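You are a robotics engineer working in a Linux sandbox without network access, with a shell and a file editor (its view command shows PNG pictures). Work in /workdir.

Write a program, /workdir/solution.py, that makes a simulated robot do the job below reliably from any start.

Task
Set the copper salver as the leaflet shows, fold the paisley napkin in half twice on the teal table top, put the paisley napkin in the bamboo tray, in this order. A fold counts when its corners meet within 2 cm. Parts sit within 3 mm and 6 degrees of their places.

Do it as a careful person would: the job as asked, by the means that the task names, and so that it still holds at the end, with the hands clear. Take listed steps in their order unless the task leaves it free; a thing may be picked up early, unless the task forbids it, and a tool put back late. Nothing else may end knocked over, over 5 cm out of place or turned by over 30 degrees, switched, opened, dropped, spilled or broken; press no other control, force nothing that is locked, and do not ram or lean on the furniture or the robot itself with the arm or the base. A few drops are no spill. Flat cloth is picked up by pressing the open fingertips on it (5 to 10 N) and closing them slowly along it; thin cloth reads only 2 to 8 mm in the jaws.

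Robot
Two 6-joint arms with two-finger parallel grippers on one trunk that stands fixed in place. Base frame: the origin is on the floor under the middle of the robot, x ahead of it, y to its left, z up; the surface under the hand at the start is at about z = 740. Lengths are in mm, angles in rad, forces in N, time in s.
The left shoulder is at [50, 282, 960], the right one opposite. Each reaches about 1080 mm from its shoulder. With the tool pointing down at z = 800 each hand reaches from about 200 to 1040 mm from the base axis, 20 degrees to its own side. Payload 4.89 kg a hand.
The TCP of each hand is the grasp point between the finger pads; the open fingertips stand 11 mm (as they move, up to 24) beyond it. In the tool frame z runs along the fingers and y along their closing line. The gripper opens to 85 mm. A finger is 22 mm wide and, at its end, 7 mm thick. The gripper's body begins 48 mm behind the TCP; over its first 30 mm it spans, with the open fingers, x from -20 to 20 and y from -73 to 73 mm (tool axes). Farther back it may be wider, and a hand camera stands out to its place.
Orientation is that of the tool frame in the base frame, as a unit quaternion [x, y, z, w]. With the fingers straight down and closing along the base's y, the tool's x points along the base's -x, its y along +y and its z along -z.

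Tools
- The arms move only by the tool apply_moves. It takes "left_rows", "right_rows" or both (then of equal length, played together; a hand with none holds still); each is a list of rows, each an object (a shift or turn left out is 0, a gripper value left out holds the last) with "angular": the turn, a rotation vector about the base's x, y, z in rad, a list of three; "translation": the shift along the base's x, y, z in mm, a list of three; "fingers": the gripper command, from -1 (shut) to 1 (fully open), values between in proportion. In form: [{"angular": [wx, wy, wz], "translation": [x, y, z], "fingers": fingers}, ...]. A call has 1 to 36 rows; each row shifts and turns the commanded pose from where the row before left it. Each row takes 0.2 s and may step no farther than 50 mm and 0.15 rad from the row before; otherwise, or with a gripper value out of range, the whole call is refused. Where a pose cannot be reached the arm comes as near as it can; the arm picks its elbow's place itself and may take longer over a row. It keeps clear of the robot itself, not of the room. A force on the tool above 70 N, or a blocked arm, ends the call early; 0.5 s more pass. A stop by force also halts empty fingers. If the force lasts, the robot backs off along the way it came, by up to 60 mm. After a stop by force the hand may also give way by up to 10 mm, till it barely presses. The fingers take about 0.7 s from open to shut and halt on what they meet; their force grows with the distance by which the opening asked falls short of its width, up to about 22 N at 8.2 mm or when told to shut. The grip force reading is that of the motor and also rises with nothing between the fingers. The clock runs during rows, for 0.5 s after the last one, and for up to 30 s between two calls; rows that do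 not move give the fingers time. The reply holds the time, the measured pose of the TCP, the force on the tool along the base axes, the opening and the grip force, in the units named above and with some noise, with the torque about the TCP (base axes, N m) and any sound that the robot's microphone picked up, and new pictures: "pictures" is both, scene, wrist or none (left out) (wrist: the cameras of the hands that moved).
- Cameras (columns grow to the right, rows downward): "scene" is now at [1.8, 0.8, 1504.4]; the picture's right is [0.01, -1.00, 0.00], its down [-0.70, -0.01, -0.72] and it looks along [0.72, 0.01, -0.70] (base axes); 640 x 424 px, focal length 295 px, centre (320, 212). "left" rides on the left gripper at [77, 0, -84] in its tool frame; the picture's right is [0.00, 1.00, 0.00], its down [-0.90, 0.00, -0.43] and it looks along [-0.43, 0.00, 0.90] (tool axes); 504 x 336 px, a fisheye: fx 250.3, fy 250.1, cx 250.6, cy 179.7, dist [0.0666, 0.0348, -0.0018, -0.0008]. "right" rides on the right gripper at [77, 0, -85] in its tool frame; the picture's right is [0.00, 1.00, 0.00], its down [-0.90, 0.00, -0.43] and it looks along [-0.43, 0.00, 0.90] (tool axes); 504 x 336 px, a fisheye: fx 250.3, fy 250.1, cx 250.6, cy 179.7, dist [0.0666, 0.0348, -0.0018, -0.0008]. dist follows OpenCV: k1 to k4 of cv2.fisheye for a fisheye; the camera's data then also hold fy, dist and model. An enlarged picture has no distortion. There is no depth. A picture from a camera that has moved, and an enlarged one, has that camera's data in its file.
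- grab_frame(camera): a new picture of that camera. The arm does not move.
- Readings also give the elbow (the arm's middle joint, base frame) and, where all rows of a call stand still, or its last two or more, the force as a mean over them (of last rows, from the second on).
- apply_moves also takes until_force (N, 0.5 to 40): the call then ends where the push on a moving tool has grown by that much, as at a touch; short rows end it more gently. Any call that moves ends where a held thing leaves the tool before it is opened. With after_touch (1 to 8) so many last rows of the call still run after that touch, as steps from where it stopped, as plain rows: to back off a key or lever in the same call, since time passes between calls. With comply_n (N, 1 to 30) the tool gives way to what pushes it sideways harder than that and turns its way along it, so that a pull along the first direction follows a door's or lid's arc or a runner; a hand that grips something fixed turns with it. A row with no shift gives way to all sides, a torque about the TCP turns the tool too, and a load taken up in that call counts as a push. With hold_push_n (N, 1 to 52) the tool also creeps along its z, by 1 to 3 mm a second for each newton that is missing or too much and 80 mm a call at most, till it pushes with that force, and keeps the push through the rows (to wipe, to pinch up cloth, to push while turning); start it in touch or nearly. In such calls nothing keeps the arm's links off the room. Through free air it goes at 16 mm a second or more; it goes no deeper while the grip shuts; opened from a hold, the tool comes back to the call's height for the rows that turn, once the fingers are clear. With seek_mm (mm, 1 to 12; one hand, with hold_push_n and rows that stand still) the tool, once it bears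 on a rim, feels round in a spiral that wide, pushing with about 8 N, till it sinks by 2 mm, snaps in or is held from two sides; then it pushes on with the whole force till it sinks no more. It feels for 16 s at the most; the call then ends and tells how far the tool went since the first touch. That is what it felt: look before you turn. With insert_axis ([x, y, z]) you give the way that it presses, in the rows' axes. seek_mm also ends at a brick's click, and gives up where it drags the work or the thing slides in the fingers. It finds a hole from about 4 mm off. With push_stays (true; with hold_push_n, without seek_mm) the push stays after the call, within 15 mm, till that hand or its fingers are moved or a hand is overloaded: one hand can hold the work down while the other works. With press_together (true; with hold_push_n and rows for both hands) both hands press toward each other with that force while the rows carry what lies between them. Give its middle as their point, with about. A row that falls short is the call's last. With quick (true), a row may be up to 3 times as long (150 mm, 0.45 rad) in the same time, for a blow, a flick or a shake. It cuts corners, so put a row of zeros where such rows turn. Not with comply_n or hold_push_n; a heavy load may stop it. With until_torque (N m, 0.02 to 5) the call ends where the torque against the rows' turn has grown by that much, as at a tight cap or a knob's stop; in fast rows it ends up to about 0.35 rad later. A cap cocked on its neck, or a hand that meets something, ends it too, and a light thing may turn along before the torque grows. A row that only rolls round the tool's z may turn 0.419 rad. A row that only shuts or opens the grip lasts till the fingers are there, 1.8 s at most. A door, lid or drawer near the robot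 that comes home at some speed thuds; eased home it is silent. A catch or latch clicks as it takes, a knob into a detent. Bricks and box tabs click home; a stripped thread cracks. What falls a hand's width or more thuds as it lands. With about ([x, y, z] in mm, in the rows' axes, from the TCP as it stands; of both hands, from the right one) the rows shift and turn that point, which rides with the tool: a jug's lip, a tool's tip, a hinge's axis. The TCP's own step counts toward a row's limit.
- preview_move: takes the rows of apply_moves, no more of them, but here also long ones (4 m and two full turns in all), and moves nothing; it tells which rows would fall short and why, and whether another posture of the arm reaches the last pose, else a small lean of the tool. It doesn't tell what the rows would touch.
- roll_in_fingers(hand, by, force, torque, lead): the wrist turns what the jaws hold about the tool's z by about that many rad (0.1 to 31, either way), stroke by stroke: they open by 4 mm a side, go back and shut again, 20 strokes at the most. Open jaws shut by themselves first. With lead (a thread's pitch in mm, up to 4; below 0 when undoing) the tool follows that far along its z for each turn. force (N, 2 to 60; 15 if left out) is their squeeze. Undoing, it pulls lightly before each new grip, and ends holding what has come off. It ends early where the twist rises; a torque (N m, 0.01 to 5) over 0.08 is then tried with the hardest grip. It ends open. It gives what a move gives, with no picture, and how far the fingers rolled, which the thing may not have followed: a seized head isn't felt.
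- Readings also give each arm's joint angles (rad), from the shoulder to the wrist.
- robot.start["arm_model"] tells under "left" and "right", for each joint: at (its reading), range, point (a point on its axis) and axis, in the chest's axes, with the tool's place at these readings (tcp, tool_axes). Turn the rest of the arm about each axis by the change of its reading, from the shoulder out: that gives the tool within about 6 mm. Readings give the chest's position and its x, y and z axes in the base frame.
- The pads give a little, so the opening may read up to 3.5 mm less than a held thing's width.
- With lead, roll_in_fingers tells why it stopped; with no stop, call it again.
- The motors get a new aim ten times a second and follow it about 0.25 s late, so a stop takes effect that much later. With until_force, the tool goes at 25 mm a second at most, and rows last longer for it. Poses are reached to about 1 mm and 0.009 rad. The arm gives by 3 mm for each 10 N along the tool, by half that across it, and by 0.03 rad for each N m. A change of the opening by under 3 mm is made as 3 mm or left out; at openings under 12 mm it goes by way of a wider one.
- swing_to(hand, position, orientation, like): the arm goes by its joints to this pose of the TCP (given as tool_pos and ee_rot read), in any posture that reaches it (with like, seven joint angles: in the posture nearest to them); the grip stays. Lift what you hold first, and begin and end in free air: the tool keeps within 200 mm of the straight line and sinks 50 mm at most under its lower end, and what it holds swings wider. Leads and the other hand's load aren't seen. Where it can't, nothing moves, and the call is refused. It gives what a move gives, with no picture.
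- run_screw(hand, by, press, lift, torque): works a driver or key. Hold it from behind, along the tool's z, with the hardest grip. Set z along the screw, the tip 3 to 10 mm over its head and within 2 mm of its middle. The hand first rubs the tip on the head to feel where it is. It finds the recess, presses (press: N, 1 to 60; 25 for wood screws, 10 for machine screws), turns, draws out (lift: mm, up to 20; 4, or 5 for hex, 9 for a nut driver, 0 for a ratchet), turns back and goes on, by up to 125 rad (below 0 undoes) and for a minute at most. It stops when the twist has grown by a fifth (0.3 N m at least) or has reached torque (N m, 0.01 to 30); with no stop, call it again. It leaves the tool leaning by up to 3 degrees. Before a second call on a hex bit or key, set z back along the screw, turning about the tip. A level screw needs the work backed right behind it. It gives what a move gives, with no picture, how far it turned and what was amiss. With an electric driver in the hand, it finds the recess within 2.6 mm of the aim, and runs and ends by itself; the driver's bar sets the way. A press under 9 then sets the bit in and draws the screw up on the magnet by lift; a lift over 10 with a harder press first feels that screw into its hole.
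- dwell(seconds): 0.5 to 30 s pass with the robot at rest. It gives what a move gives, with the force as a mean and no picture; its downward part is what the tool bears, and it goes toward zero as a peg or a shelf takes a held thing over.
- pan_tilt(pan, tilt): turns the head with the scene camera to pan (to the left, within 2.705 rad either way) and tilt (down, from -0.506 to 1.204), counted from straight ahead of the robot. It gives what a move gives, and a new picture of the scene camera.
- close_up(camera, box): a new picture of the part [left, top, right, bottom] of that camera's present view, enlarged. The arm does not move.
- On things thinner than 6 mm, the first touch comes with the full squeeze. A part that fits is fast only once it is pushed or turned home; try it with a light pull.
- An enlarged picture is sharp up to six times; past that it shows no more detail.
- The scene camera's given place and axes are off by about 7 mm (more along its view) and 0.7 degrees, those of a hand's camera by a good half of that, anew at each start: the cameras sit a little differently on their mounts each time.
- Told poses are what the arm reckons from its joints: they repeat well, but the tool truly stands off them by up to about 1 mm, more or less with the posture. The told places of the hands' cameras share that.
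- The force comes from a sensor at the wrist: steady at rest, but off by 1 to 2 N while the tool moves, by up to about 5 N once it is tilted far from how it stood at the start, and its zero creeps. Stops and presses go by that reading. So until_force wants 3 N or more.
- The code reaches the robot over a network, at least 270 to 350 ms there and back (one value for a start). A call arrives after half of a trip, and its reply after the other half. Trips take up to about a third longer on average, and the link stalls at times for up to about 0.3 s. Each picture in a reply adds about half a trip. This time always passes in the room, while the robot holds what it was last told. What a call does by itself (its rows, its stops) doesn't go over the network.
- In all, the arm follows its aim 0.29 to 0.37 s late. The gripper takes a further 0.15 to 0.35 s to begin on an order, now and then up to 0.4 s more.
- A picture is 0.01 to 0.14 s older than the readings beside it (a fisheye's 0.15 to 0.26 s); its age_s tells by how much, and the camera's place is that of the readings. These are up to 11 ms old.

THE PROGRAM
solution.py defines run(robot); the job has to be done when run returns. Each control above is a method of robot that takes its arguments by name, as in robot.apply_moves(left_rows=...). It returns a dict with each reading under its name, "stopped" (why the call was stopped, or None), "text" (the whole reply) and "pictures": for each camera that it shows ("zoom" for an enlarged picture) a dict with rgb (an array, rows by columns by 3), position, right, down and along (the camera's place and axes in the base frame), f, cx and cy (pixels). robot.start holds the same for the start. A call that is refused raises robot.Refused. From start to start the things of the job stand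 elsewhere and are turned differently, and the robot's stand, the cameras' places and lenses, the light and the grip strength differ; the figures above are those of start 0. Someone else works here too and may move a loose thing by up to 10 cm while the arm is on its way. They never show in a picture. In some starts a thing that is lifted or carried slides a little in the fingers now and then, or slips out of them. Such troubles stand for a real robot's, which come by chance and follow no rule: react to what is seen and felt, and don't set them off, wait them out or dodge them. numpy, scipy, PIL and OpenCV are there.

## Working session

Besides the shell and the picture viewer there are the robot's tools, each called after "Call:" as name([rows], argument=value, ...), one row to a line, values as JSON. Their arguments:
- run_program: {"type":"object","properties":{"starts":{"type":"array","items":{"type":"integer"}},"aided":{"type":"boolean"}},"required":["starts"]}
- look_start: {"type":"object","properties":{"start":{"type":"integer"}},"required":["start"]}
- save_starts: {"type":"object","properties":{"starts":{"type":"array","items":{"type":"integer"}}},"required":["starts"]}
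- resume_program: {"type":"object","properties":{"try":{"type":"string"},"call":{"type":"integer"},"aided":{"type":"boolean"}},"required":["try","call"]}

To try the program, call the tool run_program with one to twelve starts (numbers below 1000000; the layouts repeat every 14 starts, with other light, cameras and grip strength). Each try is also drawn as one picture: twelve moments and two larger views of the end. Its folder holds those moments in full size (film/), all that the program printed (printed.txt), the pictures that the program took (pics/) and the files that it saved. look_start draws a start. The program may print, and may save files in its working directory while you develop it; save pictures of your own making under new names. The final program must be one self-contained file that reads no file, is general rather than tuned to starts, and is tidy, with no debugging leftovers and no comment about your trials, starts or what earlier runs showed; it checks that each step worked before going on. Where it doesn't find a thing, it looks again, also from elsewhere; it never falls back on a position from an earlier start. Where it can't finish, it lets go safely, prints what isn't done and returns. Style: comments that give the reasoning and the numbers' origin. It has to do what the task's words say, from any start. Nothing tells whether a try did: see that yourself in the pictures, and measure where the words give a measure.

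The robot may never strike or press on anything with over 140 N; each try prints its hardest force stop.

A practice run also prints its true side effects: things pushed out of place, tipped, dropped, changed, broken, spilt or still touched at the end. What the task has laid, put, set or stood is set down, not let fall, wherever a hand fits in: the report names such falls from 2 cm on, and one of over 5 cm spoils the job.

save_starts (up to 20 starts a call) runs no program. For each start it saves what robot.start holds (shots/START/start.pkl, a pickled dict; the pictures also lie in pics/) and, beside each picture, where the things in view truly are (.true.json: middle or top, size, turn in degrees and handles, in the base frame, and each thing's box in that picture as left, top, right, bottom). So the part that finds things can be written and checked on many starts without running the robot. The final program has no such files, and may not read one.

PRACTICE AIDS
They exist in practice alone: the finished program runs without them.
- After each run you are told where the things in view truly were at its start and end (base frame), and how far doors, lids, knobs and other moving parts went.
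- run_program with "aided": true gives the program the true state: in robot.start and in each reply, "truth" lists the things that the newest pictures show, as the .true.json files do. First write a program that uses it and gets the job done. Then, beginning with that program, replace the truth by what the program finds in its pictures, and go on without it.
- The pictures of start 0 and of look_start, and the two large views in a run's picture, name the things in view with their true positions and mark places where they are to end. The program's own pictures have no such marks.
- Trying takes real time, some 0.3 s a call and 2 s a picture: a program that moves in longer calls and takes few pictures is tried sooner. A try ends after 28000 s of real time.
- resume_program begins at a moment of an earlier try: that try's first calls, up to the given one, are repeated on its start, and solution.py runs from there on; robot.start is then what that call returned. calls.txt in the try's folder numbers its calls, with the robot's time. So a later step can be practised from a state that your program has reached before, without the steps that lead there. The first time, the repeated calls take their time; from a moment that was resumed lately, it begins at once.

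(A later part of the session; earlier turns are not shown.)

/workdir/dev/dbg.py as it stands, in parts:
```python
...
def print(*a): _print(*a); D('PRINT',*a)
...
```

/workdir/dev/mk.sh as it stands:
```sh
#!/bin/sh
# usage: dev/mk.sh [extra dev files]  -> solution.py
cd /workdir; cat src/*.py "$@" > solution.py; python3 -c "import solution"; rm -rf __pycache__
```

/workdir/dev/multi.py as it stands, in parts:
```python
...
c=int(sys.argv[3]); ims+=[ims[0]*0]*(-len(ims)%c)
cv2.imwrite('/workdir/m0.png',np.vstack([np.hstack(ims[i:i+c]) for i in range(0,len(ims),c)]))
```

```bash
cd /workdir; cat src/f_cloth.py
```

```text
# ---------------------------------------------------------------- the napkin: what it looks like

FLAT, HALF = 341.0, 168.0       # the napkin's side, and what a fold with its round crease leaves of it
BORDER = 19.0                   # from the hem to the blue band of the print
TRAY, TRAY_RIM, TRAY_FLOOR = 245.0, 28.0, 5.0       # the tray's side, and its heights over the table
CORNERS = np.array([[-1, 1], [-1, -1], [1, -1], [1, 1]])    # near left, near right, far right, far left


def rectangle(middle, size, yaw=0.0):
    return middle + (CORNERS * np.array(size) / 2) @ level_turn(yaw).T


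def extent(corners):
    """A four-cornered outline's length from near to far, and its width."""
    return length(CORNERS.T @ corners) / 2


def is_spread(corners):
    return bool(extent(corners).min() > (FLAT + HALF) / 2)


def facing(corners):
    """An outline's yaw, as the mean over its four sides."""
    ahead, left = CORNERS.T @ corners
    return float(bearing(ahead + [left[1], -left[0]]))


def within(corners, places, margin=0.0):
    """Which places lie in a rectangular outline, widened by the margin."""
    local = (places[..., :2] - corners.mean(0)) @ level_turn(facing(corners))
    return (abs(local) < extent(corners) / 2 + margin).all(-1)


def is_teal(rgb):
    """Teal has as much green in it as blue; the napkin's blue has far less."""
    return (coolness(rgb) > 0.1) & (rgb[..., 1] > 0.6 * rgb[..., 2] + 0.4 * rgb[..., 0])


def is_bamboo(rgb):
    return (blueness(rgb) < -0.13) & (redness(rgb) < 0.18)


def patch_with_most(mask, marks):
    """The connected part of a mask that holds most of the marks; none if that is under 80."""
    labels, _ = ndimage.label(mask)
    votes = np.bincount(labels[marks & mask], minlength=1)
    return (labels == votes.argmax()) & (votes.max() >= 80)


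def cloth_points(view, grid, tray):
    """The points of a 1 mm grid that the napkin covers, and those of the blue band on its top layer.

    The napkin is the pale patch with blue on it. Glare takes half of the colour out of the teal,
    so pale is what lies less than 40 % of the way from the napkin's own cream to the teal. In
    shade cream is as yellow as bamboo, so bamboo is ruled out only where the tray is.
    """
    rgb = view.sample(grid)
    cloth = band = np.zeros(grid.shape[:2], bool)
    if is_teal(rgb).any():
        table = np.median(rgb[is_teal(rgb)], 0)
        lit = rgb.max(-1) > 0.55 * table[1]         # unlike the black fingers
        blue = ndimage.binary_opening((blueness(rgb) > blueness(table) + 0.055) & (redness(rgb) > -0.4) & lit)
        band = blue & patch_with_most(ndimage.binary_dilation(blue, iterations=6), blue)    # 12 mm bridges its dots
    if band.any():
        cream = ground_colour(rgb[ndimage.binary_dilation(band, iterations=5)])
        pale = (redness(rgb) > 0.6 * redness(cream) + 0.4 * redness(table)) & lit
        pale &= ~(is_bamboo(rgb) & within(tray, grid, 25))
        cloth = patch_with_most(ndimage.binary_opening(ndimage.binary_closing(blue | pale, iterations=3), iterations=2), band)
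    return grid[cloth][:, :2], grid[band][:, :2]


def outermost(points, direction):
    return points[np.argsort(points @ direction)[-3:]].mean(0)


def outline_of(points, like, near, far):
    """The four corners of a patch, in the order that fits an earlier outline best. It was sought
    between two values of x; a side that is cut off there gets the length that it had before."""
    yaw = np.radians(cv2.minAreaRect(points.astype(np.float32))[2])
    corners = np.array([outermost(points, way) for way in CORNERS @ level_turn(yaw).T])
    corners = min((np.roll(corners, count, 0) for count in range(4)),
                  key=lambda one: abs(extent(one) - extent(like)).sum() + 60 * abs(wrapped(facing(one) - facing(like))))
    for end, other in ((0, 3), (3, 0), (1, 2), (2, 1)):
        side = unit(corners[end] - corners[other])
        if (corners[end, 0] < near + 6 and side[0] < -0.7) or (corners[end, 0] > far - 6 and side[0] > 0.7):
            corners[end] = corners[other] + side * length(like[end] - like[other])
    return corners


# ---------------------------------------------------------------- the napkin: handling it

CLOTH = "right"             # the hand on the tray's side
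OVERHANG = 24.0             # the cloth is stiff enough to stand out so far; at 35 mm it hangs down
GAP = 4.0                   # between the fingertips and the table's brink as they take the overhang
TILT = np.radians(60)       # of the tool from the vertical as they do; more is out of the wrist's range
APART = 132.0               # the least distance at which the two hands can work side by side
# Cloth that stands between the table and the jaws falls ahead when it is let go: so far, as
# measured for the first fold and for the second. The crease rolls further on at its left end.
SLACK = {"left": (24, 16), "right": (7, 6)}


def tip_pose(side, tip, tilt, yaw=0.0):
    """The pose that has the shut fingertips at a place, pointing down and ahead by the tilt.
    The jaws close over and under the cloth, and the camera is out of the way to that side."""
    rotation = turn([0, 0, yaw]) @ turn([0, -tilt, 0]) @ pointing_down(-SIDE[side] * np.pi / 2)
    return tip - fingertip(0) * rotation[:, 2], rotation


class Napkin:
    """Folds the napkin and lays it in the tray.

    A pinch from above leaves a ruck that spoils a fold. So an edge is slid a little over the
    table's brink, taken by its faces, and laid over like a page, the rest staying on the table.
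    """

    def __init__(self, rig, table, salver, middle, tray):
        self.rig, self.brink, self.salver = rig, table.near, salver
        self.corners = rectangle(middle, (FLAT, FLAT))      # the outlines as last seen
        self.tray = rectangle(tray, (TRAY, TRAY))

    # -- where things are

    def watch(self, corners, spare):
        """Bring the camera over an outline. Turned to the right, it has a wide view along x that
        is free of the fingers from 10 degrees right of the vertical to 36 degrees left of it."""
        low, high = corners.min(0) - spare, corners.max(0) + spare
        height = max(260, (high[1] - low[1]) / 0.9)
        rotation = pointing_down(np.pi / 2)
        place = at(low + [100, 0.19 * height], TABLE + height) - rotation @ CAMERA
        self.rig.travel({CLOTH: (within_reach(CLOTH, place, rotation), rotation), "left": parked("left")}, width=OPEN)

    def measure_brink(self):
        """The x of the table's near edge, from straight above, where its front face is hidden."""
        for aside, span in ((0, 70), (-200, 150)):
            middle = np.array([self.brink, self.corners[:, 1].mean() + aside])
            self.watch(rectangle(middle, (110, 110)), 35)
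            grid = level_grid(middle - [span, 60], middle + [span, 170], TABLE, 0.5)
            profile = np.median(redness(self.rig.look(CLOTH).sample(grid)), 1)
            teal = profile < np.median(profile[:20]) - 0.08
            if teal.sum() > 8 and np.median(profile[:20]) > -0.08:
                self.brink = float(grid[teal.argmax(), 0, 0])
                return
        raise Trouble("the table's edge was not seen")

    def measure_tray(self):
        for spare in (35, 35, 110, 35):
            self.watch(self.tray, spare)
            before = self.tray.mean(0)
            grid = level_grid(before - 300, before + 300, TABLE + TRAY_RIM, 3)
            score, middle, yaw = best_rectangle(is_bamboo(self.rig.look(CLOTH).sample(grid)), grid, (TRAY, TRAY), 25)
            if score > 0.3:
                self.tray = rectangle(middle, (TRAY, TRAY), yaw)
            if score > 0.55 and length(middle - before) < 30:
                return
        raise Trouble("the tray was not found")

    def measure(self, expected):
        """Find the napkin's outline, which should be about the expected one; returns the points
        of its blue band. The floor is as pale as the napkin, and so is the leaflet, which may
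        touch it as it lies at first; so the search keeps between the two."""
        near, far = self.brink + 3, self.brink + (FLAT - 6 if is_spread(expected) else 600)
        self.corners = expected
        for spare in (35, 35, 110, 35):
            self.watch(self.corners, spare)
            before = self.corners.mean(0)
            view = self.rig.look_closely(CLOTH, at(before, TABLE), extent(expected).max() * 0.6 + 2 * spare - 30)
            grid = level_grid((near, before[1] - 330), (far, before[1] + 330), TABLE + 2)
            points, band = cloth_points(view, grid, self.tray)
            if len(points):
                self.corners = outline_of(points, expected, near, far)
                if length(self.corners.mean(0) - before) < 25 and abs(extent(self.corners) - extent(expected)).max() < 30:
                    return band
        raise Trouble("the napkin was not found in the shape that it should have")

    def far_corner(self, hand, expected, height):
        """While a hand holds the near edge up, its camera sees the far corner on its side.
        The reckoning is good to 1 cm, so what seems to lie much further off is something else."""
        view = self.rig.look_closely(hand, at(expected, TABLE), 80)
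        points, _ = cloth_points(view, level_grid(expected - 70, expected + 70, TABLE + height), self.tray)
        corner = outermost(points, [1, SIDE[hand]]) if len(points) else expected
        return corner if length(corner - expected) < 30 else expected

    def lane(self, wanted, right, left):
        """The y nearest to the wanted one that leaves so much room to the tray and to the salver."""
        low = self.tray[:, 1].max() + right
        high = rectangle(self.salver.middle, 2 * SALVER_HALF, self.salver.yaw)[:, 1].min() - left
        return float(np.clip(wanted, low, high)) if low < high else (low + high) / 2

    def squared(self, near, y):
        """The outline as it would lie square to the table, with its near edge at that x. The napkin
        is cut a degree askew; spread out, its edges matter, as both corners must overhang alike."""
        corners = self.corners - self.corners.mean(0)
        yaw = bearing(corners[3] - corners[2]) - np.pi / 2 if is_spread(corners) else facing(corners)
        corners = corners @ level_turn(yaw)
        return corners + [near - corners[:2, 0].mean(), y]

    # -- sliding

    def drag(self, aim):
        """Slide the napkin under pressing fingertips till its outline is the aim, and look.

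        It clings to itself more than to the table, so folded layers go together under one open
        hand. Spread out it would wrinkle, so both hands draw it, near its sides.
        """
        rig, corners = self.rig, self.corners
        yaw, middle = facing(corners), corners.mean(0)
        swing, way = wrapped(facing(aim) - yaw), aim.mean(0) - middle
        if is_spread(corners):
            inset = OVERHANG + 25 if way[0] < 5 else FLAT / 2
            spots = {hand: (corner + level_turn(yaw) @ [inset, -25 * SIDE[hand]], yaw - SIDE[hand] * np.pi / 2)
                     for hand, corner in zip(SIDE, corners)}
            width, push = 0, 6
        else:
            spots, width, push = {CLOTH: (middle, -swing / 2)}, OPEN, 8
        # The push is taken up at 16 mm a second, so the fingertips start only 8 mm up.
        height = TABLE + TRAY_FLOOR * within(self.tray, middle) + fingertip(width) + 8
        rig.travel({hand: (at(spot, height), pointing_down(own)) for hand, (spot, own) in spots.items()}, width=width)
        shares = np.linspace(0, 1, 3 + int(max(length(way) / 8, abs(swing) / 0.07)))
        rows = {}
        for hand, (spot, _) in spots.items():
            track = [share * way + level_turn(share * swing) @ (spot - middle) for share in shares]
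            rows[hand] = [{"translation": [*step, 0], "angular": [0, 0, swing * shares[1]]}
                          for step in np.diff(track, axis=0).tolist()] + [STILL]
        rig.play({hand: [STILL] * 5 for hand in spots}, hold_push_n=push)
        place, rotation = rig.place(CLOTH)[:2], rig.rotation(CLOTH)
        rig.play(rows, hold_push_n=push)
        # Even if that was stopped, the napkin has gone as far as the hand has.
        expected = rig.place(CLOTH)[:2] + (corners - place) @ (rig.rotation(CLOTH) @ rotation.T)[:2, :2].T
        self.rise(spots, 45)
        self.measure(expected)

    def rise(self, hands, by):
        with suppress(Lost):        # cloth that clung to the fingers has dropped off, as it should
            self.rig.move({hand: [(self.rig.place(hand) + by * UP, None)] for hand in hands}, step=15, strict=False)

    def turn_left(self, quarters, y):
        """Turn the folded napkin so that another side faces the robot, all of it on the table."""
        self.corners = np.roll(self.corners, quarters, 0)
        self.drag(self.squared(self.brink + 12, y))

    def slide_to_brink(self, y):
        """A push of a few mm is lost in the cloth's give, so too much overhang is taken well back."""
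        for _ in range(7):
            miss = self.squared(self.brink - OVERHANG, y) - self.corners
            if abs(miss[:2, 0].mean()) < 4 and abs(miss[:2, 0]).max() < 6 and abs(miss[:2, 1].mean()) < 15 \
                    and abs(miss[3, 1] - miss[0, 1]) < 12:
                return
            self.drag(self.squared(self.brink - (5 if miss[:2, 0].mean() > 4 else OVERHANG), y))
        raise Trouble("the napkin does not slide to the table's edge")

    # -- lifting

    def holds(self, hand):
        """Empty jaws shut to under 0.9 mm; one layer of the cloth reads 1.5 mm or more."""
        return 1.1 < self.rig.width(hand) < 25

    def take_edge(self, y, grips, width):
        """Slide the napkin to the brink at that y and shut the jaws over and under its overhang.
        From its outline, grips gives each hand's camera side and y. Returns the fingertips' places."""
        rig = self.rig
        for _ in range(3):
            self.slide_to_brink(y)
            tips = {hand: (side, np.array([self.brink - GAP, own, TABLE - 1]))
                    for hand, (side, own) in grips(self.corners).items()}
            ways = {hand: [tip_pose(side, tip + [-30, 0, 90], TILT / 2), tip_pose(side, tip - [40, 0, 0], TILT)]
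                    for hand, (side, tip) in tips.items()}
            rig.travel({hand: way[0] for hand, way in ways.items()}, width=width)
            rig.move({hand: way[1:] for hand, way in ways.items()}, step=30)
            rig.move({hand: [tip_pose(side, tip, TILT)] for hand, (side, tip) in tips.items()}, step=10)
            rig.jaws(tips, 0)
            if all(map(self.holds, tips)):
                return {hand: tip for hand, (_, tip) in tips.items()}
            print("Again: the jaws missed the napkin's edge")
            rig.jaws(tips, width)
            rig.move({hand: way[::-1] for hand, way in ways.items()}, step=15, strict=False)
            self.measure(self.corners)
        raise Trouble("the napkin's edge was not caught")

    def let_go(self, hands):
        """Open and rise out of the cloth. If a step was cut short with the cloth held up or at
        the brink, it is first laid on the table, far enough in not to slide off."""
        rig = self.rig
        places = {hand: rig.place(hand) for hand in hands if self.holds(hand)}
        if any(place[2] > TABLE + 60 or place[0] < self.brink + 10 for place in places.values()):
            rig.move({hand: [(at(place, max(place[2], TABLE + 60)), None),
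                             (np.array([max(place[0], self.brink + 130), place[1], TABLE + 60]), None)]
                      for hand, place in places.items()}, step=15, strict=False)
        rig.jaws(hands, 30)         # a wider stroke would ruck the top layer
        self.rise(hands, 70)

    def attempt(self, hands, action):
        """Do something with the cloth in the jaws and let go. If it is cut short, as by a slip,
        it is begun anew, provided that the napkin has fallen back into the shape that it had."""
        for last in (False, False, True):
            try:
                try:
                    return action()
                finally:
                    self.let_go(hands)
            except Trouble as trouble:
                if last:
                    raise
                print(f"Again: {trouble}")
                self.measure(self.corners)

    def lay_over(self, y):
        """Lay the near edge on the far one, with the napkin's middle at that y. Returns the far
        corners, as they were seen before the top layer hid them."""
        first = is_spread(self.corners)
        inset = 16 if first else 22         # a finger is 22 mm wide; the strip's two hems may differ by 6 mm

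        def grips(corners):
            left = corners[0, 1] - inset
            return {"left": ("left", left), "right": ("right", min(corners[1, 1] + inset, left - APART))}

        def follow(places, marks):
            """Marks are the fingertips' offsets from their places, and the share of the tilt left."""
            self.rig.move({hand: [tip_pose(hand, places[hand] + mark[:3], mark[3] * TILT) for mark in marks]
                           for hand in SIDE}, step=15, strict=False)

        tips = self.take_edge(y, grips, 55 if first else 65)
        held, far = dict(zip(SIDE, self.corners)), dict(zip(SIDE, self.corners[::-1]))
        # Up and a little back: that draws the far edge 106 mm nearer, into easy reach, and leaves
        # the lifted half taut. The strip's far corner on the right is its crease, 12 mm high.
        follow(tips, np.array([(-10, 0, 25, 0.85), (-28, 0, 70, 0.6), (-47, 0, 125, 0.45), (23, 0, 150, 0.3)]))
        far = {hand: self.far_corner(hand, far[hand] - [106, 0], 2 if first or hand == "left" else 12) for hand in SIDE}
        # Then over and down, stopping short by the cloth in the jaws and by the slack. The hands
        # keep their distance; of the strip's corners, the left ones are the napkin's own. A left
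        # corner curls some 6 mm inwards as it falls, which is shared out.
        aside = np.mean([far[hand][1] - held[hand][1] for hand in (SIDE if first else ["left"])]) + 3
        ends = {hand: np.array([far[hand][0] - (tip[0] - held[hand][0]) - SLACK[hand][0 if first else 1], tip[1], TABLE])
                for hand, tip in tips.items()}
        follow(ends, np.array([(-back, aside * (1 - back / 160), z, share)
                               for back, z, share in ((130, 135, 0.15), (70, 100, 0), (20, 45, 0), (0, 10, 0))]))
        return far

    def fold(self, y):
        """Fold, and check by the blue band that the top layer's corners lie on those under them."""
        first = is_spread(self.corners)
        far = self.attempt(SIDE, lambda: self.lay_over(y))
        band = self.measure(np.array([far["left"] - [HALF, 0], far["right"] - [HALF, 0], far["right"], far["left"]]))
        for hand in SIDE if first else ["left"]:
            outward = level_turn(facing(self.corners)) @ [1, SIDE[hand]]
            apart = length(outermost(band, outward) + BORDER * outward - far[hand])
            if apart > 20 + 5:      # the task's 2 cm, and this measurement's error
                raise Trouble(f"the fold's corners lie {apart:.0f} mm apart")

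    def fold_once(self):
        self.measure_brink()
        self.measure_tray()
        self.measure(self.corners)
        # The strip's corners will sweep 20 mm past its ends as it is turned.
        self.fold(self.lane(self.corners[:, 1].mean(), FLAT / 2 + 45, FLAT / 2 + 45))

    def fold_again(self):
        y = self.lane(self.corners[:, 1].mean(), FLAT / 2 + 45, FLAT / 2 + 45)
        self.turn_left(1, y)
        # Near the robot's middle both arms reach; each camera stands out 100 mm to the side.
        self.fold(self.lane(np.clip(y, -120, -20), HALF / 2 + 100, HALF / 2 + 100))

    def carry(self, y):
        """Held by its open edge, the corners cannot shift. Hanging free it would fan out, so it
        is drawn low, round to the right and over the tray's left rim, with its crease trailing.
        Returns the outline that it should then have."""
        tip = self.take_edge(y, lambda corners: {CLOTH: ("left", corners[:, 1].mean())}, 75)[CLOTH]
        yaw = facing(self.tray) + np.pi / 2
        end = self.tray.mean(0) - 45 * heading(yaw)     # the hem falls 40 mm beyond the fingertips
        marks = [(tip + [-10, 0, 25], 0.9, 0), (tip + [10, 0, 110], 0.7, 0.1)]
        marks += [(at(end + back * heading(yaw), TABLE + z), share, yaw)
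                  for back, z, share in ((230, 110, 0.5), (150, 80, 0.5), (40, 69, 0.3), (0, TRAY_FLOOR + 18, 0))]
        self.rig.move({CLOTH: [tip_pose("left", place, share * TILT, own) for place, share, own in marks]},
                      step=15, strict=False)
        return rectangle(self.tray.mean(0), extent(self.corners), yaw)

    def lay_in_tray(self):
        self.measure_tray()
        for quarters in (2, 0, 0, 0):       # the second fold left the open edge on the far side
            if within(self.tray, self.corners.mean(0), -45):
                self.drag(rectangle(self.tray.mean(0), extent(self.corners), facing(self.tray) + np.pi / 2))
            else:
                y = self.lane(self.corners[:, 1].mean(), HALF / 2 + 130, HALF / 2 + 50)
                self.turn_left(quarters, y)
                self.measure(self.attempt([CLOTH], lambda: self.carry(y)))
            self.measure_tray()
            if within(self.tray, self.corners, -5).all():       # the wall is 5 mm thick
                return
            print("Again: the napkin does not lie wholly in the tray")
        raise Trouble("the napkin does not lie wholly in the tray")
```

```bash
cd /workdir; cat src/z_run.py; cat dev/dbg.py dev/x4.py dev/rp.py dev/sum.py; ls runs | tail -20
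```

```text
# ---------------------------------------------------------------- the job

@dataclass
class Table:
    near: float         # x of the edge towards the robot
    left: float         # y of the edge on the robot's left


def layout_in(view):
    """The table, the salver and the middles of the napkin and the tray, to a few cm."""
    grid = level_grid((400, -1100), (1400, 1000), TABLE, 4)
    rgb = view.sample(grid)
    teal = ndimage.binary_opening(is_teal(rgb), iterations=2)
    top = patch_with_most(teal, teal)
    if not top.any():
        raise Trouble("the teal table was not seen")
    hull = cv2.convexHull(np.argwhere(top)[:, ::-1].astype(np.int32))
    top = cv2.fillConvexPoly(np.zeros(top.shape, np.uint8), hull, 1) > 0
    # The table's front face, 30 mm of teal under the edge, looks like 22 mm more of the top.
    table = Table(np.percentile(grid[top][:, 0], 0.5) + 22, np.percentile(grid[top][:, 1], 99.7))
    score, middle, yaw = best_rectangle(is_copper(rgb) & top, grid, 2 * SALVER_HALF)
    if score < 0.3:
        raise Trouble("the salver was not seen")
    grey = np.log(rgb.mean(-1) + 20)
    busy = ndimage.uniform_filter(abs(grey - ndimage.uniform_filter(grey, 3)), 3) > 0.03
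    score, napkin, _ = best_rectangle(busy & top & ~teal, grid, (FLAT, FLAT), 60)
    if score < 0.2:
        raise Trouble("the napkin was not seen")
    score, tray, _ = best_rectangle(top & ~teal & (grid[..., 1] < napkin[1] - FLAT / 2), grid, (TRAY, TRAY))
    if score < 0.3:
        raise Trouble("the tray was not seen")
    return table, Salver(middle, yaw), napkin, tray


def get_ready(rig, hand):
    """Look over the table with the head and calibrate a hand's camera; returns the layout.
    Each new attempt turns the head another way and uses another part of the napkin's print."""
    for pan, tilt, spot in ((0, 0.75, (-75, 70)), (0.15, 0.6, (-75, 30)), (-0.15, 0.9, (-30, 70))):
        rig.park()
        try:
            layout = layout_in(View(rig.robot.pan_tilt(pan=pan, tilt=tilt)["pictures"]["scene"]))
            rig.calibrate(hand, layout[2] + np.array(spot) * [1, SIDE[hand]])
            return layout
        except Trouble as trouble:
            problem = trouble
            print(f"Again: {problem}")
    raise problem


def run(robot):
    rig = Rig(robot)
    to_do = ["set the salver", "fold the napkin in half", "fold it in half again", "put it in the tray"]
    try:
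        table, salver, _, _ = get_ready(rig, TEA)
        tea = TeaSet(rig, table, salver)
        tea.set_all()
        to_do.pop(0)
        table, _, middle, tray = get_ready(rig, CLOTH)
        napkin = Napkin(rig, table, tea.salver, middle, tray)
        for step in (napkin.fold_once, napkin.fold_again, napkin.lay_in_tray):
            step()
            to_do.pop(0)
        print("Done: the salver is set and the napkin lies folded twice in the tray.")
    except Trouble as trouble:
        print(f"Stopped, as {trouble}. Not done: {'; '.join(to_do)}.")
    try:
        rig.park()
    except Trouble as trouble:
        print(f"The hands could not be drawn back, as {trouble}.")


# ===== development wrapper (not part of the final program)
import pickle, sys, time, traceback
LOG=[]; TXT=[]; TRUTH={}
def D(*a): TXT.append(' '.join(np.array2string(np.asarray(x,float),precision=2,suppress_small=True) if isinstance(x,(np.ndarray,float)) else str(x) for x in a))
_print=print
def print(*a): _print(*a); D('PRINT',*a)
class Spy:
    def __init__(s,r): s.r=r; s.start=r.start; s.Refused=r.Refused; s.n=0; s.state=r.start
    def __getattr__(s,name):
        def call(**k):
            r=getattr(s.r,name)(**k); s.n+=1
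            if 'left_tool_pos' in r: s.state=r
            if r.get('truth'): TRUTH['t']=r['truth']
            st=[f.name for f in traceback.extract_stack()[:-1] if f.name not in('<lambda>','call','look','look_closely','<module>','run','_run','run_path','_run_code','_run_module_code','_run_module_as_main')]
            if r.get('stopped') and 'until_force' not in k: D(s.n,'STOP',r['stopped'][:90],'/'.join(st))
            for c,p in r['pictures'].items():
                cam=k.get('camera',c); rig=TRUTH.get('rig')
                LOG.append(dict(tag='%d %s'%(s.n,'/'.join(st[-2:])),n=s.n,cam=cam,pic=p,err=None if rig is None or cam=='scene' else rig.error[cam],gains=None if rig is None or cam=='scene' else rig.gains[cam],truth=r.get('truth'),state={a:b for a,b in s.state.items() if a not in('pictures','text','arm_model','truth')}))
            TRUTH['n']=s.n
            return r
        return call
_NM={'sugar pot':POT,'sugar pot lid':LID,'glass holder':HOLDER,'guest glass':GLASS}
def true_part(part):
    best=None
    for t in TRUTH.get('t') or []:
        if _NM.get(t['name']) is part.kind:
            p=np.array(t['centre'])+[0,0,part.kind.rim-part.kind.top/2]; a=np.radians(t['yaw'])
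            if part.kind is HOLDER: p[:2]-=9.3*heading(a)
            if best is None or length(p-part.place)<length(best[0]-part.place): best=(p,a,t['tilt'])
    return best
def spy_fit(name):
    f=globals()[name]
    def g(*a,**k):
        t0=time.process_time(); sc,o=f(*a,**k); who=sys._getframe(1).f_code.co_name
        if isinstance(o,Salver):
            t=[t for t in TRUTH.get('t') or [] if t['name']=='copper salver']
            D(TRUTH['n'],name,who,sc,o.middle,float(np.degrees(o.yaw)),*(['ERR',o.middle-t[0]['centre'][:2]] if t else []))
        else:
            t=true_part(o); D(TRUTH['n'],name,who,o.kind.name,sc,o.place,'tilt',float(np.degrees(o.tilt)),*(['ERR',o.place-t[0],t[2]] if t else []),'cpu %.1f'%(time.process_time()-t0))
        return sc,o
    globals()[name]=g
for _n in('fit_standing','fit_leaning','fit_held','fit_salver'): spy_fit(_n)
def spy_method(cls,name,after):
    f=getattr(cls,name)
    def g(self,*a,**k):
        r=f(self,*a,**k); after(self,r,*a); return r
    g.__name__=name; setattr(cls,name,g)
spy_method(Rig,'__init__',lambda s,r,*a:TRUTH.update(rig=s))
spy_method(Rig,'calibrate',lambda s,r,h,*a:D('calib',h,s.error[h]*[1,1,1,1e3,1e3,1e3],s.gains[h]))
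spy_method(TeaSet,'survey',lambda s,r:D(TRUTH['n'],'survey',*[x for p in s.loose for x in (p.kind.name,p.place[:2],None if p.handle is None else int(np.degrees(bearing(p.handle))))]))
spy_method(TeaSet,'plan_grip',lambda s,r,*a:D(TRUTH['n'],'grip',*[np.array([bearing(-R[:,0]),np.arccos(min(1,-R[2,2]))]) for R in r]))
spy_method(TeaSet,'plan_carry',lambda s,r,p,*a:D(TRUTH['n'],'carry',*[int(q[2]-p.kind.grip-TABLE) for q,_ in r[::3]]))
spy_method(TeaSet,'align',lambda s,r,p,g,n:D(TRUTH['n'],'aligned',p.foot-g.foot,n))
spy_method(TeaSet,'lower',lambda s,r,p,g,*a:D(TRUTH['n'],'lower',r,p.foot-g.foot,bool(s.rig.now['stopped'])))
_run=run
def run(robot):
    try: _run(Spy(robot))
    except Exception as e: D(traceback.format_exc()); _print('CRASH',repr(e)[:100],traceback.extract_tb(e.__traceback__)[-1].name)
    finally:
        pickle.dump(LOG,open('log.pkl','wb')); open('dbg.txt','w').write('\n'.join(TXT)+'\n')

STARTS={545.4:0,626.3:1,693.0:2,544.4:3,674.4:4,684.9:5,595.9:6,395.5:7,631.7:8,720.2:9,683.9:10,652.7:11,576.5:12,512.9:13}
def I(x): return str(np.round(x).astype(int).tolist()).replace(' ','')
def tnap():
    for t in TRUTH.get('t') or []:
        if t['name']=='paisley napkin': return t
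def _meas(s,r,*a):
    t=tnap(); o=[s.brink,0]
    D(TRUTH['n'],'seen',I(s.corners-o),*(['T',I(np.array(t['own_corners'])[:,:2]-o),'top',int(t['top_z']-740)] if t else []))
    if sys._getframe(2).f_code.co_name=='fold': D('   top',*[I(outermost(r,w)+BORDER*w-o) for w in (level_turn(facing(s.corners))@[1,k] for k in (1,-1))])
    if t and t['lies_open']<.7 and sys._getframe(3).f_code.co_name!='slide_to_brink':
        C=np.array(t['own_corners']); D('   d03',I((C[0]-C[3])[:2]),'d12',I((C[1]-C[2])[:2]),*(['d32',I((C[3]-C[2])[:2]),'MAX %.0f'%max(length(a-c) for a in C for c in C)] if t['lies_open']<.4 else []))
spy_method(Napkin,'measure',_meas)
def _far(s,r,h,e,z):
    t=tnap(); o=[s.brink,0]
    D(TRUTH['n'],'far',h[0],I(r-o),'exp',I(r-e),*(['T',I(np.array(t['own_corners'])[:,:2]-o)] if t and h=='right' else []),s.rig.width(h))
spy_method(Napkin,'far_corner',_far)
spy_method(Napkin,'measure_brink',lambda s,r:D('brink',s.brink))
def _tray(s,r):
    t=[t for t in TRUTH.get('t') or [] if t['name']=='guest basket']
    D('tray',I(s.tray.mean(0)),*(['err',I(s.tray.mean(0)-t[0]['top'][:2]),int((np.degrees(facing(s.tray))-t[0]['yaw']+45)%90-45)] if t else []))
spy_method(Napkin,'measure_tray',_tray)
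spy_method(Napkin,'take_edge',lambda s,r,*a:D(TRUTH['n'],'scoop',[s.rig.width(h) for h in r]))
def hide(rig):
    rig.robot.pan_tilt(pan=2.5,tilt=-0.4)
    rig.move({h:[(at(rig.place(h),max(950,rig.place(h)[2])),None),(np.array([250,650*SIDE[h],950]),pointing_down(SIDE[h]*1.5))] for h in SIDE},step=45,strict=False)
# offline helpers for logs of the real program
import pickle,numpy as np,cv2,glob,time,os
for f in sorted(glob.glob('/workdir/src/*.py')): exec(open(f).read())
np.set_printoptions(precision=2,suppress=True,linewidth=200)
def thing(e,name):
    for t in e['truth'] or []:
        if t['name']==name: return t
def log(run):
    L=pickle.load(open('/workdir/runs/%s/log.pkl'%os.path.basename(run),'rb'))
    for cam in ('left','right'):      # older logs have no gains
        es=[e for e in L if e['cam']==cam]; c=[e for e in es if 'calibrate' in e['tag']]
        if c and 'gains' not in c[0]:
            mid=np.array(thing(c[0],'paisley napkin')['own_corners']).mean(0)[:2]+[-75,70*SIDE[cam]]
            cr=ground_colour(View(c[0]['pic']).sample(level_grid(mid-50,mid+50,TABLE)))
            for e in es: e['gains']=CREAM*cr[1]/cr
    return L
def entry(L,n): return [e for e in L if e['n']==n][0]
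def rot(e,hand): return Rotation.from_quat(e['state'][hand+'_ee_rot']).as_matrix()
def view(e):
    if e['cam']=='scene': return View(e['pic'])
    return View(e['pic'],rot(e,e['cam']),e['err']).recoloured(np.clip(e['pic']['rgb']*e['gains'],0,255).astype(np.float32))
def sheet(ims,cols,name='m0.png'):
    h=max(i.shape[0] for i in ims); w=max(i.shape[1] for i in ims)
    ims=[np.pad(np.clip(i,0,255).astype(np.uint8)[...,::-1],((0,h-i.shape[0]),(0,w-i.shape[1]),(0,0))) for i in ims]; ims+=[ims[0]*0]*(-len(ims)%cols)
    cv2.imwrite('/workdir/'+name,np.vstack([np.hstack(ims[i:i+cols]) for i in range(0,len(ims),cols)]))
# usage: sum.py RUNNO : one line of cloth numbers per start + troubles
import sys,glob,re
for d in sorted(glob.glob('/workdir/runs/%03d_start*'%int(sys.argv[1])),key=lambda d:int(d.split('start')[1])):
    T=open(d+'/dbg.txt').read().split('\n')
    k=[re.sub(r'^\d+ ','',l.strip()) for l in T if re.search('d03|scoop',l)]
    print(d.split('start')[1],' | '.join(k[:2]+k[3:5]+k[6:]))
    for l in T:
        if re.search('STOP|Error',l): print('     ',l[:150])
029_start32
029_start33
029_start34
029_start35
030_start35
030_start36
030_start37
030_start38
030_start39
030_start40
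030_start41
030_start44
031_start19
031_start49
031_start50
031_start51
031_start52
031_start53
031_start54
031_start55
```

```bash
cd /workdir; dev/mk.sh; wc -l solution.py; grep -c truth solution.py
```

```text
1609 solution.py
0
```

Call:
run_program(starts=[56,57,58,59,60,61,62])

```text
start 56: the program ran to its end; ended at 636 s after 302 calls; force stops 0; side effects: none; picture: runs/032_start56/film.png
truly, at the start (base frame, mm): glass holder middle [730.0, 412.0, 760.0], turned 16.0 degrees; guest glass middle [853.0, 381.0, 780.0], turned 100.0 degrees; glass holder middle [740.0, 170.0, 760.0], turned 85.0 degrees; guest glass middle [657.0, 194.0, 780.0], turned -88.0 degrees; sugar pot middle [726.0, 67.0, 760.0], turned 111.0 degrees; sugar pot lid middle [628.0, 111.0, 755.0], turned 106.0 degrees; paisley napkin middle [830.0, -179.0, 740.0], its own corners [[651.0, -4.0, 741.0], [658.0, -347.0, 741.0], [1000.0, -347.0, 741.0], [993.0, -3.0, 741.0]], 100% lying open; teal table top top [963.0, -150.0, 740.0], turned -90.0 degrees; guest basket top [866.0, -507.0, 745.0], turned -89.0 degrees; bamboo tray middle [866.0, -507.0, 754.0], turned -89.0 degrees
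truly, at the end (base frame, mm): glass holder middle [846.0, 215.0, 764.0], turned -91.0 degrees; guest glass middle [847.0, 224.0, 794.0], turned 90.0 degrees; glass holder middle [846.0, 125.0, 764.0], turned -87.0 degrees; guest glass middle [846.0, 134.0, 794.0], turned -88.0 degrees; sugar pot middle [915.0, 179.0, 764.0], turned 121.0 degrees; sugar pot lid middle [915.0, 178.0, 792.0], turned 115.0 degrees; paisley napkin middle [856.0, -507.0, 749.0], its own corners [[924.0, -602.0, 748.0], [925.0, -593.0, 747.0], [934.0, -595.0, 746.0], [924.0, -592.0, 749.0]], 27% lying open; teal table top top [963.0, -150.0, 740.0], turned -90.0 degrees; guest basket top [866.0, -507.0, 745.0], turned -89.0 degrees
Again: the napkin does not lie wholly in the tray
Stopped, as the napkin was not found in the shape that it should have. Not done: put it in the tray.

start 57: the program ran to its end; ended at 668 s after 305 calls; force stops 0; side effects: none; picture: runs/032_start57/film.png
truly, at the start (base frame, mm): glass holder middle [898.0, 386.0, 760.0], turned 142.0 degrees; guest glass middle [674.0, 375.0, 780.0], turned -159.0 degrees; glass holder middle [738.0, 134.0, 760.0], turned 89.0 degrees; guest glass middle [645.0, 181.0, 780.0], turned 70.0 degrees; sugar pot middle [747.0, 46.0, 760.0], turned -88.0 degrees; sugar pot lid middle [646.0, 69.0, 755.0], turned -104.0 degrees; paisley napkin middle [814.0, -178.0, 740.0], its own corners [[626.0, -13.0, 741.0], [652.0, -355.0, 741.0], [993.0, -336.0, 741.0], [966.0, 5.0, 741.0]], 100% lying open; teal table top top [963.0, -150.0, 740.0], turned -90.0 degrees; guest basket top [765.0, -528.0, 745.0], turned -79.0 degrees; copper salver middle [878.0, 180.0, 746.0], turned -90.0 degrees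; bamboo tray middle [765.0, -528.0, 754.0], turned -79.0 degrees
truly, at the end (base frame, mm): glass holder middle [847.0, 215.0, 764.0], turned -90.0 degrees; guest glass middle [848.0, 224.0, 794.0], turned -174.0 degrees; glass holder middle [846.0, 124.0, 764.0], turned -90.0 degrees; guest glass middle [846.0, 134.0, 794.0], turned 70.0 degrees; sugar pot middle [915.0, 180.0, 764.0], turned -74.0 degrees; sugar pot lid middle [916.0, 179.0, 792.0], turned -89.0 degrees; paisley napkin middle [765.0, -527.0, 749.0], its own corners [[860.0, -595.0, 748.0], [856.0, -591.0, 747.0], [863.0, -590.0, 746.0], [858.0, -587.0, 750.0]], 27% lying open; teal table top top [963.0, -150.0, 740.0], turned -90.0 degrees; guest basket top [765.0, -528.0, 745.0], turned -79.0 degrees; bamboo tray middle [765.0, -528.0, 754.0], turned -79.0 degrees
Again: the glass holder slipped out of the fingers
Done: the salver is set and the napkin lies folded twice in the tray.

start 58: the program ran to its end; ended at 648 s after 306 calls; force stops 0; side effects: none; picture: runs/032_start58/film.png
truly, at the start (base frame, mm): glass holder middle [760.0, 402.0, 760.0], turned 39.0 degrees; guest glass middle [638.0, 257.0, 780.0], turned 109.0 degrees; glass holder middle [730.0, 264.0, 760.0], turned 115.0 degrees; guest glass middle [718.0, 495.0, 780.0], turned 66.0 degrees; sugar pot middle [729.0, 101.0, 760.0], turned -82.0 degrees; sugar pot lid middle [637.0, 122.0, 755.0], turned -25.0 degrees; paisley napkin middle [826.0, -108.0, 740.0], its own corners [[644.0, 64.0, 741.0], [658.0, -280.0, 741.0], [999.0, -272.0, 741.0], [985.0, 71.0, 741.0]], 100% lying open; teal table top top [963.0, -100.0, 740.0], turned -90.0 degrees; guest basket top [911.0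, -446.0, 745.0], turned -105.0 degrees; copper salver middle [878.0, 230.0, 746.0], turned -90.0 degrees
truly, at the end (base frame, mm): glass holder middle [847.0, 265.0, 764.0], turned -91.0 degrees; guest glass middle [847.0, 185.0, 794.0], turned 104.0 degrees; glass holder middle [846.0, 175.0, 764.0], turned -91.0 degrees; guest glass middle [847.0, 275.0, 794.0], turned 45.0 degrees; sugar pot middle [914.0, 229.0, 764.0], turned -74.0 degrees; sugar pot lid middle [915.0, 229.0, 792.0], turned -15.0 degrees; paisley napkin middle [913.0, -442.0, 749.0], its own corners [[969.0, -547.0, 748.0], [964.0, -540.0, 747.0], [969.0, -543.0, 746.0], [973.0, -534.0, 749.0]], 27% lying open; teal table top top [963.0, -100.0, 740.0], turned -90.0 degrees; guest basket top [911.0, -446.0, 745.0], turned -105.0 degrees
Again: the sugar pot slipped out of the fingers
Done: the salver is set and the napkin lies folded twice in the tray.

start 59: the program ran to its end; ended at 627 s after 292 calls; force stops 0; side effects: none; picture: runs/032_start59/film.png
truly, at the start (base frame, mm): glass holder middle [829.0, 556.0, 760.0], turned -104.0 degrees; guest glass middle [721.0, 548.0, 780.0], turned -74.0 degrees; glass holder middle [794.0, 395.0, 760.0], turned 116.0 degrees; guest glass middle [685.0, 387.0, 780.0], turned -90.0 degrees; sugar pot middle [790.0, 289.0, 760.0], turned -95.0 degrees; sugar pot lid middle [687.0, 315.0, 755.0], turned -89.0 degrees; paisley napkin middle [902.0, 22.0, 740.0], its own corners [[716.0, 190.0, 741.0], [738.0, -153.0, 741.0], [1079.0, -139.0, 741.0], [1057.0, 204.0, 741.0]], 100% lying open; teal table top top [1013.0, 50.0, 740.0], turned -90.0 degrees; guest basket top [794.0, -310.0, 745.0], turned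 -93.0 degrees; bamboo tray middle [794.0, -310.0, 754.0], turned -93.0 degrees
truly, at the end (base frame, mm): glass holder middle [897.0, 416.0, 764.0], turned -92.0 degrees; guest glass middle [898.0, 425.0, 794.0], turned -90.0 degrees; glass holder middle [897.0, 325.0, 764.0], turned -90.0 degrees; guest glass middle [897.0, 335.0, 794.0], turned -95.0 degrees; sugar pot middle [965.0, 379.0, 764.0], turned -89.0 degrees; sugar pot lid middle [965.0, 379.0, 792.0], turned -84.0 degrees; paisley napkin middle [796.0, -306.0, 749.0], its own corners [[873.0, -395.0, 748.0], [871.0, -392.0, 747.0], [871.0, -393.0, 746.0], [868.0, -385.0, 749.0]], 26% lying open; teal table top top [1013.0, 50.0, 740.0], turned -90.0 degrees; guest basket top [794.0, -310.0, 745.0], turned -93.0 degrees
Stopped, as the napkin was not found in the shape that it should have. Not done: put it in the tray.

start 60: the program ran to its end; ended at 610 s after 284 calls; force stops 0; side effects: none; picture: runs/032_start60/film.png
truly, at the start (base frame, mm): glass holder middle [809.0, 417.0, 760.0], turned -174.0 degrees; guest glass middle [634.0, 338.0, 780.0], turned -35.0 degrees; glass holder middle [749.0, 235.0, 760.0], turned 101.0 degrees; guest glass middle [668.0, 218.0, 780.0], turned -112.0 degrees; sugar pot middle [744.0, 107.0, 760.0], turned 123.0 degrees; sugar pot lid middle [642.0, 70.0, 755.0], turned -75.0 degrees; paisley napkin middle [855.0, -157.0, 740.0], its own corners [[676.0, 18.0, 741.0], [684.0, -325.0, 741.0], [1025.0, -325.0, 741.0], [1018.0, 19.0, 741.0]], 100% lying open; teal table top top [963.0, -150.0, 740.0], turned -90.0 degrees; guest basket top [893.0, -513.0, 745.0], turned -103.0 degrees; copper salver middle [878.0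, 180.0, 746.0], turned -90.0 degrees; bamboo tray middle [893.0, -513.0, 754.0], turned -103.0 degrees
truly, at the end (base frame, mm): glass holder middle [847.0, 215.0, 764.0], turned -91.0 degrees; guest glass middle [847.0, 225.0, 794.0], turned -44.0 degrees; glass holder middle [847.0, 126.0, 764.0], turned -91.0 degrees; guest glass middle [848.0, 136.0, 794.0], turned -117.0 degrees; sugar pot middle [915.0, 180.0, 764.0], turned 128.0 degrees; sugar pot lid middle [915.0, 179.0, 792.0], turned -60.0 degrees; paisley napkin middle [896.0, -512.0, 749.0], its own corners [[956.0, -612.0, 748.0], [953.0, -607.0, 747.0], [960.0, -610.0, 746.0], [960.0, -603.0, 749.0]], 27% lying open; teal table top top [963.0, -150.0, 740.0], turned -90.0 degrees; guest basket top [893.0, -513.0, 745.0], turned -103.0 degrees
Done: the salver is set and the napkin lies folded twice in the tray.

start 61: the program ran to its end; ended at 618 s after 286 calls; force stops 0; side effects: none; picture: runs/032_start61/film.png
truly, at the start (base frame, mm): glass holder middle [881.0, 468.0, 760.0], turned 50.0 degrees; guest glass middle [641.0, 350.0, 780.0], turned -92.0 degrees; glass holder middle [733.0, 305.0, 760.0], turned 88.0 degrees; guest glass middle [659.0, 516.0, 780.0], turned 135.0 degrees; sugar pot middle [742.0, 187.0, 760.0], turned -117.0 degrees; sugar pot lid middle [635.0, 200.0, 755.0], turned -88.0 degrees; paisley napkin middle [858.0, -87.0, 740.0], its own corners [[676.0, 85.0, 741.0], [690.0, -259.0, 741.0], [1031.0, -251.0, 741.0], [1017.0, 92.0, 741.0]], 100% lying open; teal table top top [963.0, -50.0, 740.0], turned -90.0 degrees; guest basket top [783.0, -419.0, 745.0], turned -91.0 degrees; copper salver middle [878.0, 280.0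, 746.0], turned -90.0 degrees; bamboo tray middle [783.0, -419.0, 754.0], turned -91.0 degrees
truly, at the end (base frame, mm): glass holder middle [847.0, 315.0, 764.0], turned -91.0 degrees; guest glass middle [847.0, 234.0, 794.0], turned -104.0 degrees; glass holder middle [847.0, 225.0, 764.0], turned -91.0 degrees; guest glass middle [848.0, 325.0, 794.0], turned 115.0 degrees; sugar pot middle [914.0, 279.0, 764.0], turned -107.0 degrees; sugar pot lid middle [915.0, 279.0, 792.0], turned -78.0 degrees; paisley napkin middle [786.0, -417.0, 750.0], its own corners [[862.0, -505.0, 748.0], [863.0, -498.0, 747.0], [867.0, -502.0, 746.0], [863.0, -493.0, 751.0]], 26% lying open; teal table top top [963.0, -50.0, 740.0], turned -90.0 degrees; guest basket top [783.0, -419.0, 745.0], turned -91.0 degrees; bamboo tray middle [783.0, -419.0, 754.0], turned -91.0 degrees
Done: the salver is set and the napkin lies folded twice in the tray.

start 62: the program ran to its end; ended at 517 s after 263 calls; force stops 0; side effects: none; picture: runs/032_start62/film.png
truly, at the start (base frame, mm): glass holder middle [686.0, 448.0, 760.0], turned 107.0 degrees; guest glass middle [783.0, 547.0, 780.0], turned 114.0 degrees; glass holder middle [751.0, 348.0, 760.0], turned 87.0 degrees; guest glass middle [631.0, 284.0, 780.0], turned -144.0 degrees; sugar pot middle [748.0, 164.0, 760.0], turned -95.0 degrees; sugar pot lid middle [658.0, 193.0, 755.0], turned -97.0 degrees; paisley napkin middle [788.0, -70.0, 740.0], its own corners [[606.0, 102.0, 741.0], [620.0, -241.0, 741.0], [961.0, -235.0, 741.0], [947.0, 109.0, 741.0]], 100% lying open; teal table top top [963.0, -50.0, 740.0], turned -90.0 degrees; guest basket top [875.0, -435.0, 745.0],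 turned -82.0 degrees; copper salver middle [878.0, 280.0, 746.0], turned -90.0 degrees; bamboo tray middle [875.0, -435.0, 754.0], turned -82.0 degrees
truly, at the end (base frame, mm): glass holder middle [847.0, 315.0, 764.0], turned -92.0 degrees; guest glass middle [848.0, 325.0, 794.0], turned 99.0 degrees; glass holder middle [848.0, 225.0, 764.0], turned -88.0 degrees; guest glass middle [848.0, 234.0, 794.0], turned -148.0 degrees; sugar pot middle [915.0, 280.0, 764.0], turned -81.0 degrees; sugar pot lid middle [916.0, 279.0, 792.0], turned -87.0 degrees; paisley napkin middle [726.0, -63.0, 745.0], its own corners [[804.0, 23.0, 742.0], [799.0, 14.0, 742.0], [800.0, 27.0, 741.0], [775.0, 24.0, 745.0]], 27% lying open; teal table top top [963.0, -50.0, 740.0], turned -90.0 degrees; guest basket top [875.0, -435.0, 745.0], turned -82.0 degrees
Stopped, as the fold's corners lie 25 mm apart. Not done: fold it in half again; put it in the tray.
```

```bash
cd /workdir; ls runs/032_start56; ls runs/032_start56/pics | tail -24; tail -30 runs/032_start56/calls.txt | cut -c1-200; ls runs/032_start59/pics | tail -12;  ls runs/032_start62/pics | tail -24; cat runs/032_start56/pics/$(ls runs/032_start56/pics | grep json | tail -1)
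```

```text
calls.txt
film
film.png
pics
printed.txt
solution.py
299_right.json
299_right.png
307_zoom.json
307_zoom.png
313_zoom.json
313_zoom.png
324_zoom.json
324_zoom.png
327_zoom.json
327_zoom.png
329_zoom.json
329_zoom.png
331_zoom.json
331_zoom.png
333_right.json
333_right.png
339_zoom.json
339_zoom.png
341_zoom.json
341_zoom.png
343_zoom.json
343_zoom.png
346_zoom.json
346_zoom.png
273 569.9 s apply_moves
274 571.9 s apply_moves
275 574.7 s apply_moves
276 582.9 s apply_moves
277 587.4 s apply_moves
278 589.6 s apply_moves
279 591.8 s apply_moves
280 595.7 s apply_moves
281 596.1 s close_up
282 599.2 s apply_moves
283 599.5 s close_up
284 601.9 s apply_moves
285 602.2 s close_up
286 604.7 s apply_moves
287 605.0 s close_up
288 607.1 s apply_moves
289 607.5 s grab_frame
290 612.0 s apply_moves
291 614.0 s apply_moves
292 615.7 s apply_moves
293 617.7 s apply_moves
294 622.3 s apply_moves
295 622.6 s close_up
296 624.9 s apply_moves
297 625.2 s close_up
298 628.1 s apply_moves
299 628.4 s close_up
300 631.2 s apply_moves
301 631.5 s close_up
302 635.8 s apply_moves
312_zoom.json
312_zoom.png
318_zoom.json
318_zoom.png
329_zoom.json
329_zoom.png
331_zoom.json
331_zoom.png
334_zoom.json
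334_zoom.png
336_zoom.json
336_zoom.png
252_right.json
252_right.png
254_zoom.json
254_zoom.png
257_zoom.json
257_zoom.png
263_zoom.json
263_zoom.png
270_zoom.json
270_zoom.png
271_zoom.json
271_zoom.png
277_zoom.json
277_zoom.png
283_zoom.json
283_zoom.png
290_zoom.json
290_zoom.png
297_zoom.json
297_zoom.png
298_zoom.json
298_zoom.png
303_zoom.json
303_zoom.png
{"position": [809.8, -593.4, 1101.2], "right": [-1.0, 0.0018, -0.0031], "down": [0.0004, 0.9042, 0.4272], "along": [0.0035, 0.4272, -0.9041], "f": 521.0, "cx": 356.7, "cy": 378.8, "age_s": 0.196}
```

```bash
cd /workdir; cat > dev/pm.py <<'E'
# usage: pm.py cols width run/pic ... -> m0.png (montage of saved pictures)
import sys,cv2,numpy as np,glob
cols,w=int(sys.argv[1]),int(sys.argv[2]); ims=[]
for a in sys.argv[3:]:
    r,n=a.split(':')
    for k in n.split(','):
        f=glob.glob('/workdir/runs/%s/pics/%03d_*.png'%(r,int(k)))[0]; im=cv2.imread(f)
        im=cv2.resize(im,(w,int(w*im.shape[0]/im.shape[1])),interpolation=cv2.INTER_AREA)
        cv2.putText(im,r[-2:]+':'+k,(4,16),0,0.55,(0,0,255),2); ims.append(im)
h=max(i.shape[0] for i in ims); ims=[np.pad(i,((0,h-i.shape[0]),(0,0),(0,0))) for i in ims]; ims+=[ims[0]*0]*(-len(ims)%cols)
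cv2.imwrite('/workdir/m0.png',np.vstack([np.hstack(ims[i:i+cols]) for i in range(0,len(ims),cols)]))
E
python3 dev/pm.py 4 380 032_start56:324,327,329,331,333,339,341,346 032_start59:329,331,334,336; python3 -c "
import cv2;print(cv2.imread('/workdir/m0.png').shape)"
```

```text
(1140, 1520, 3)
```

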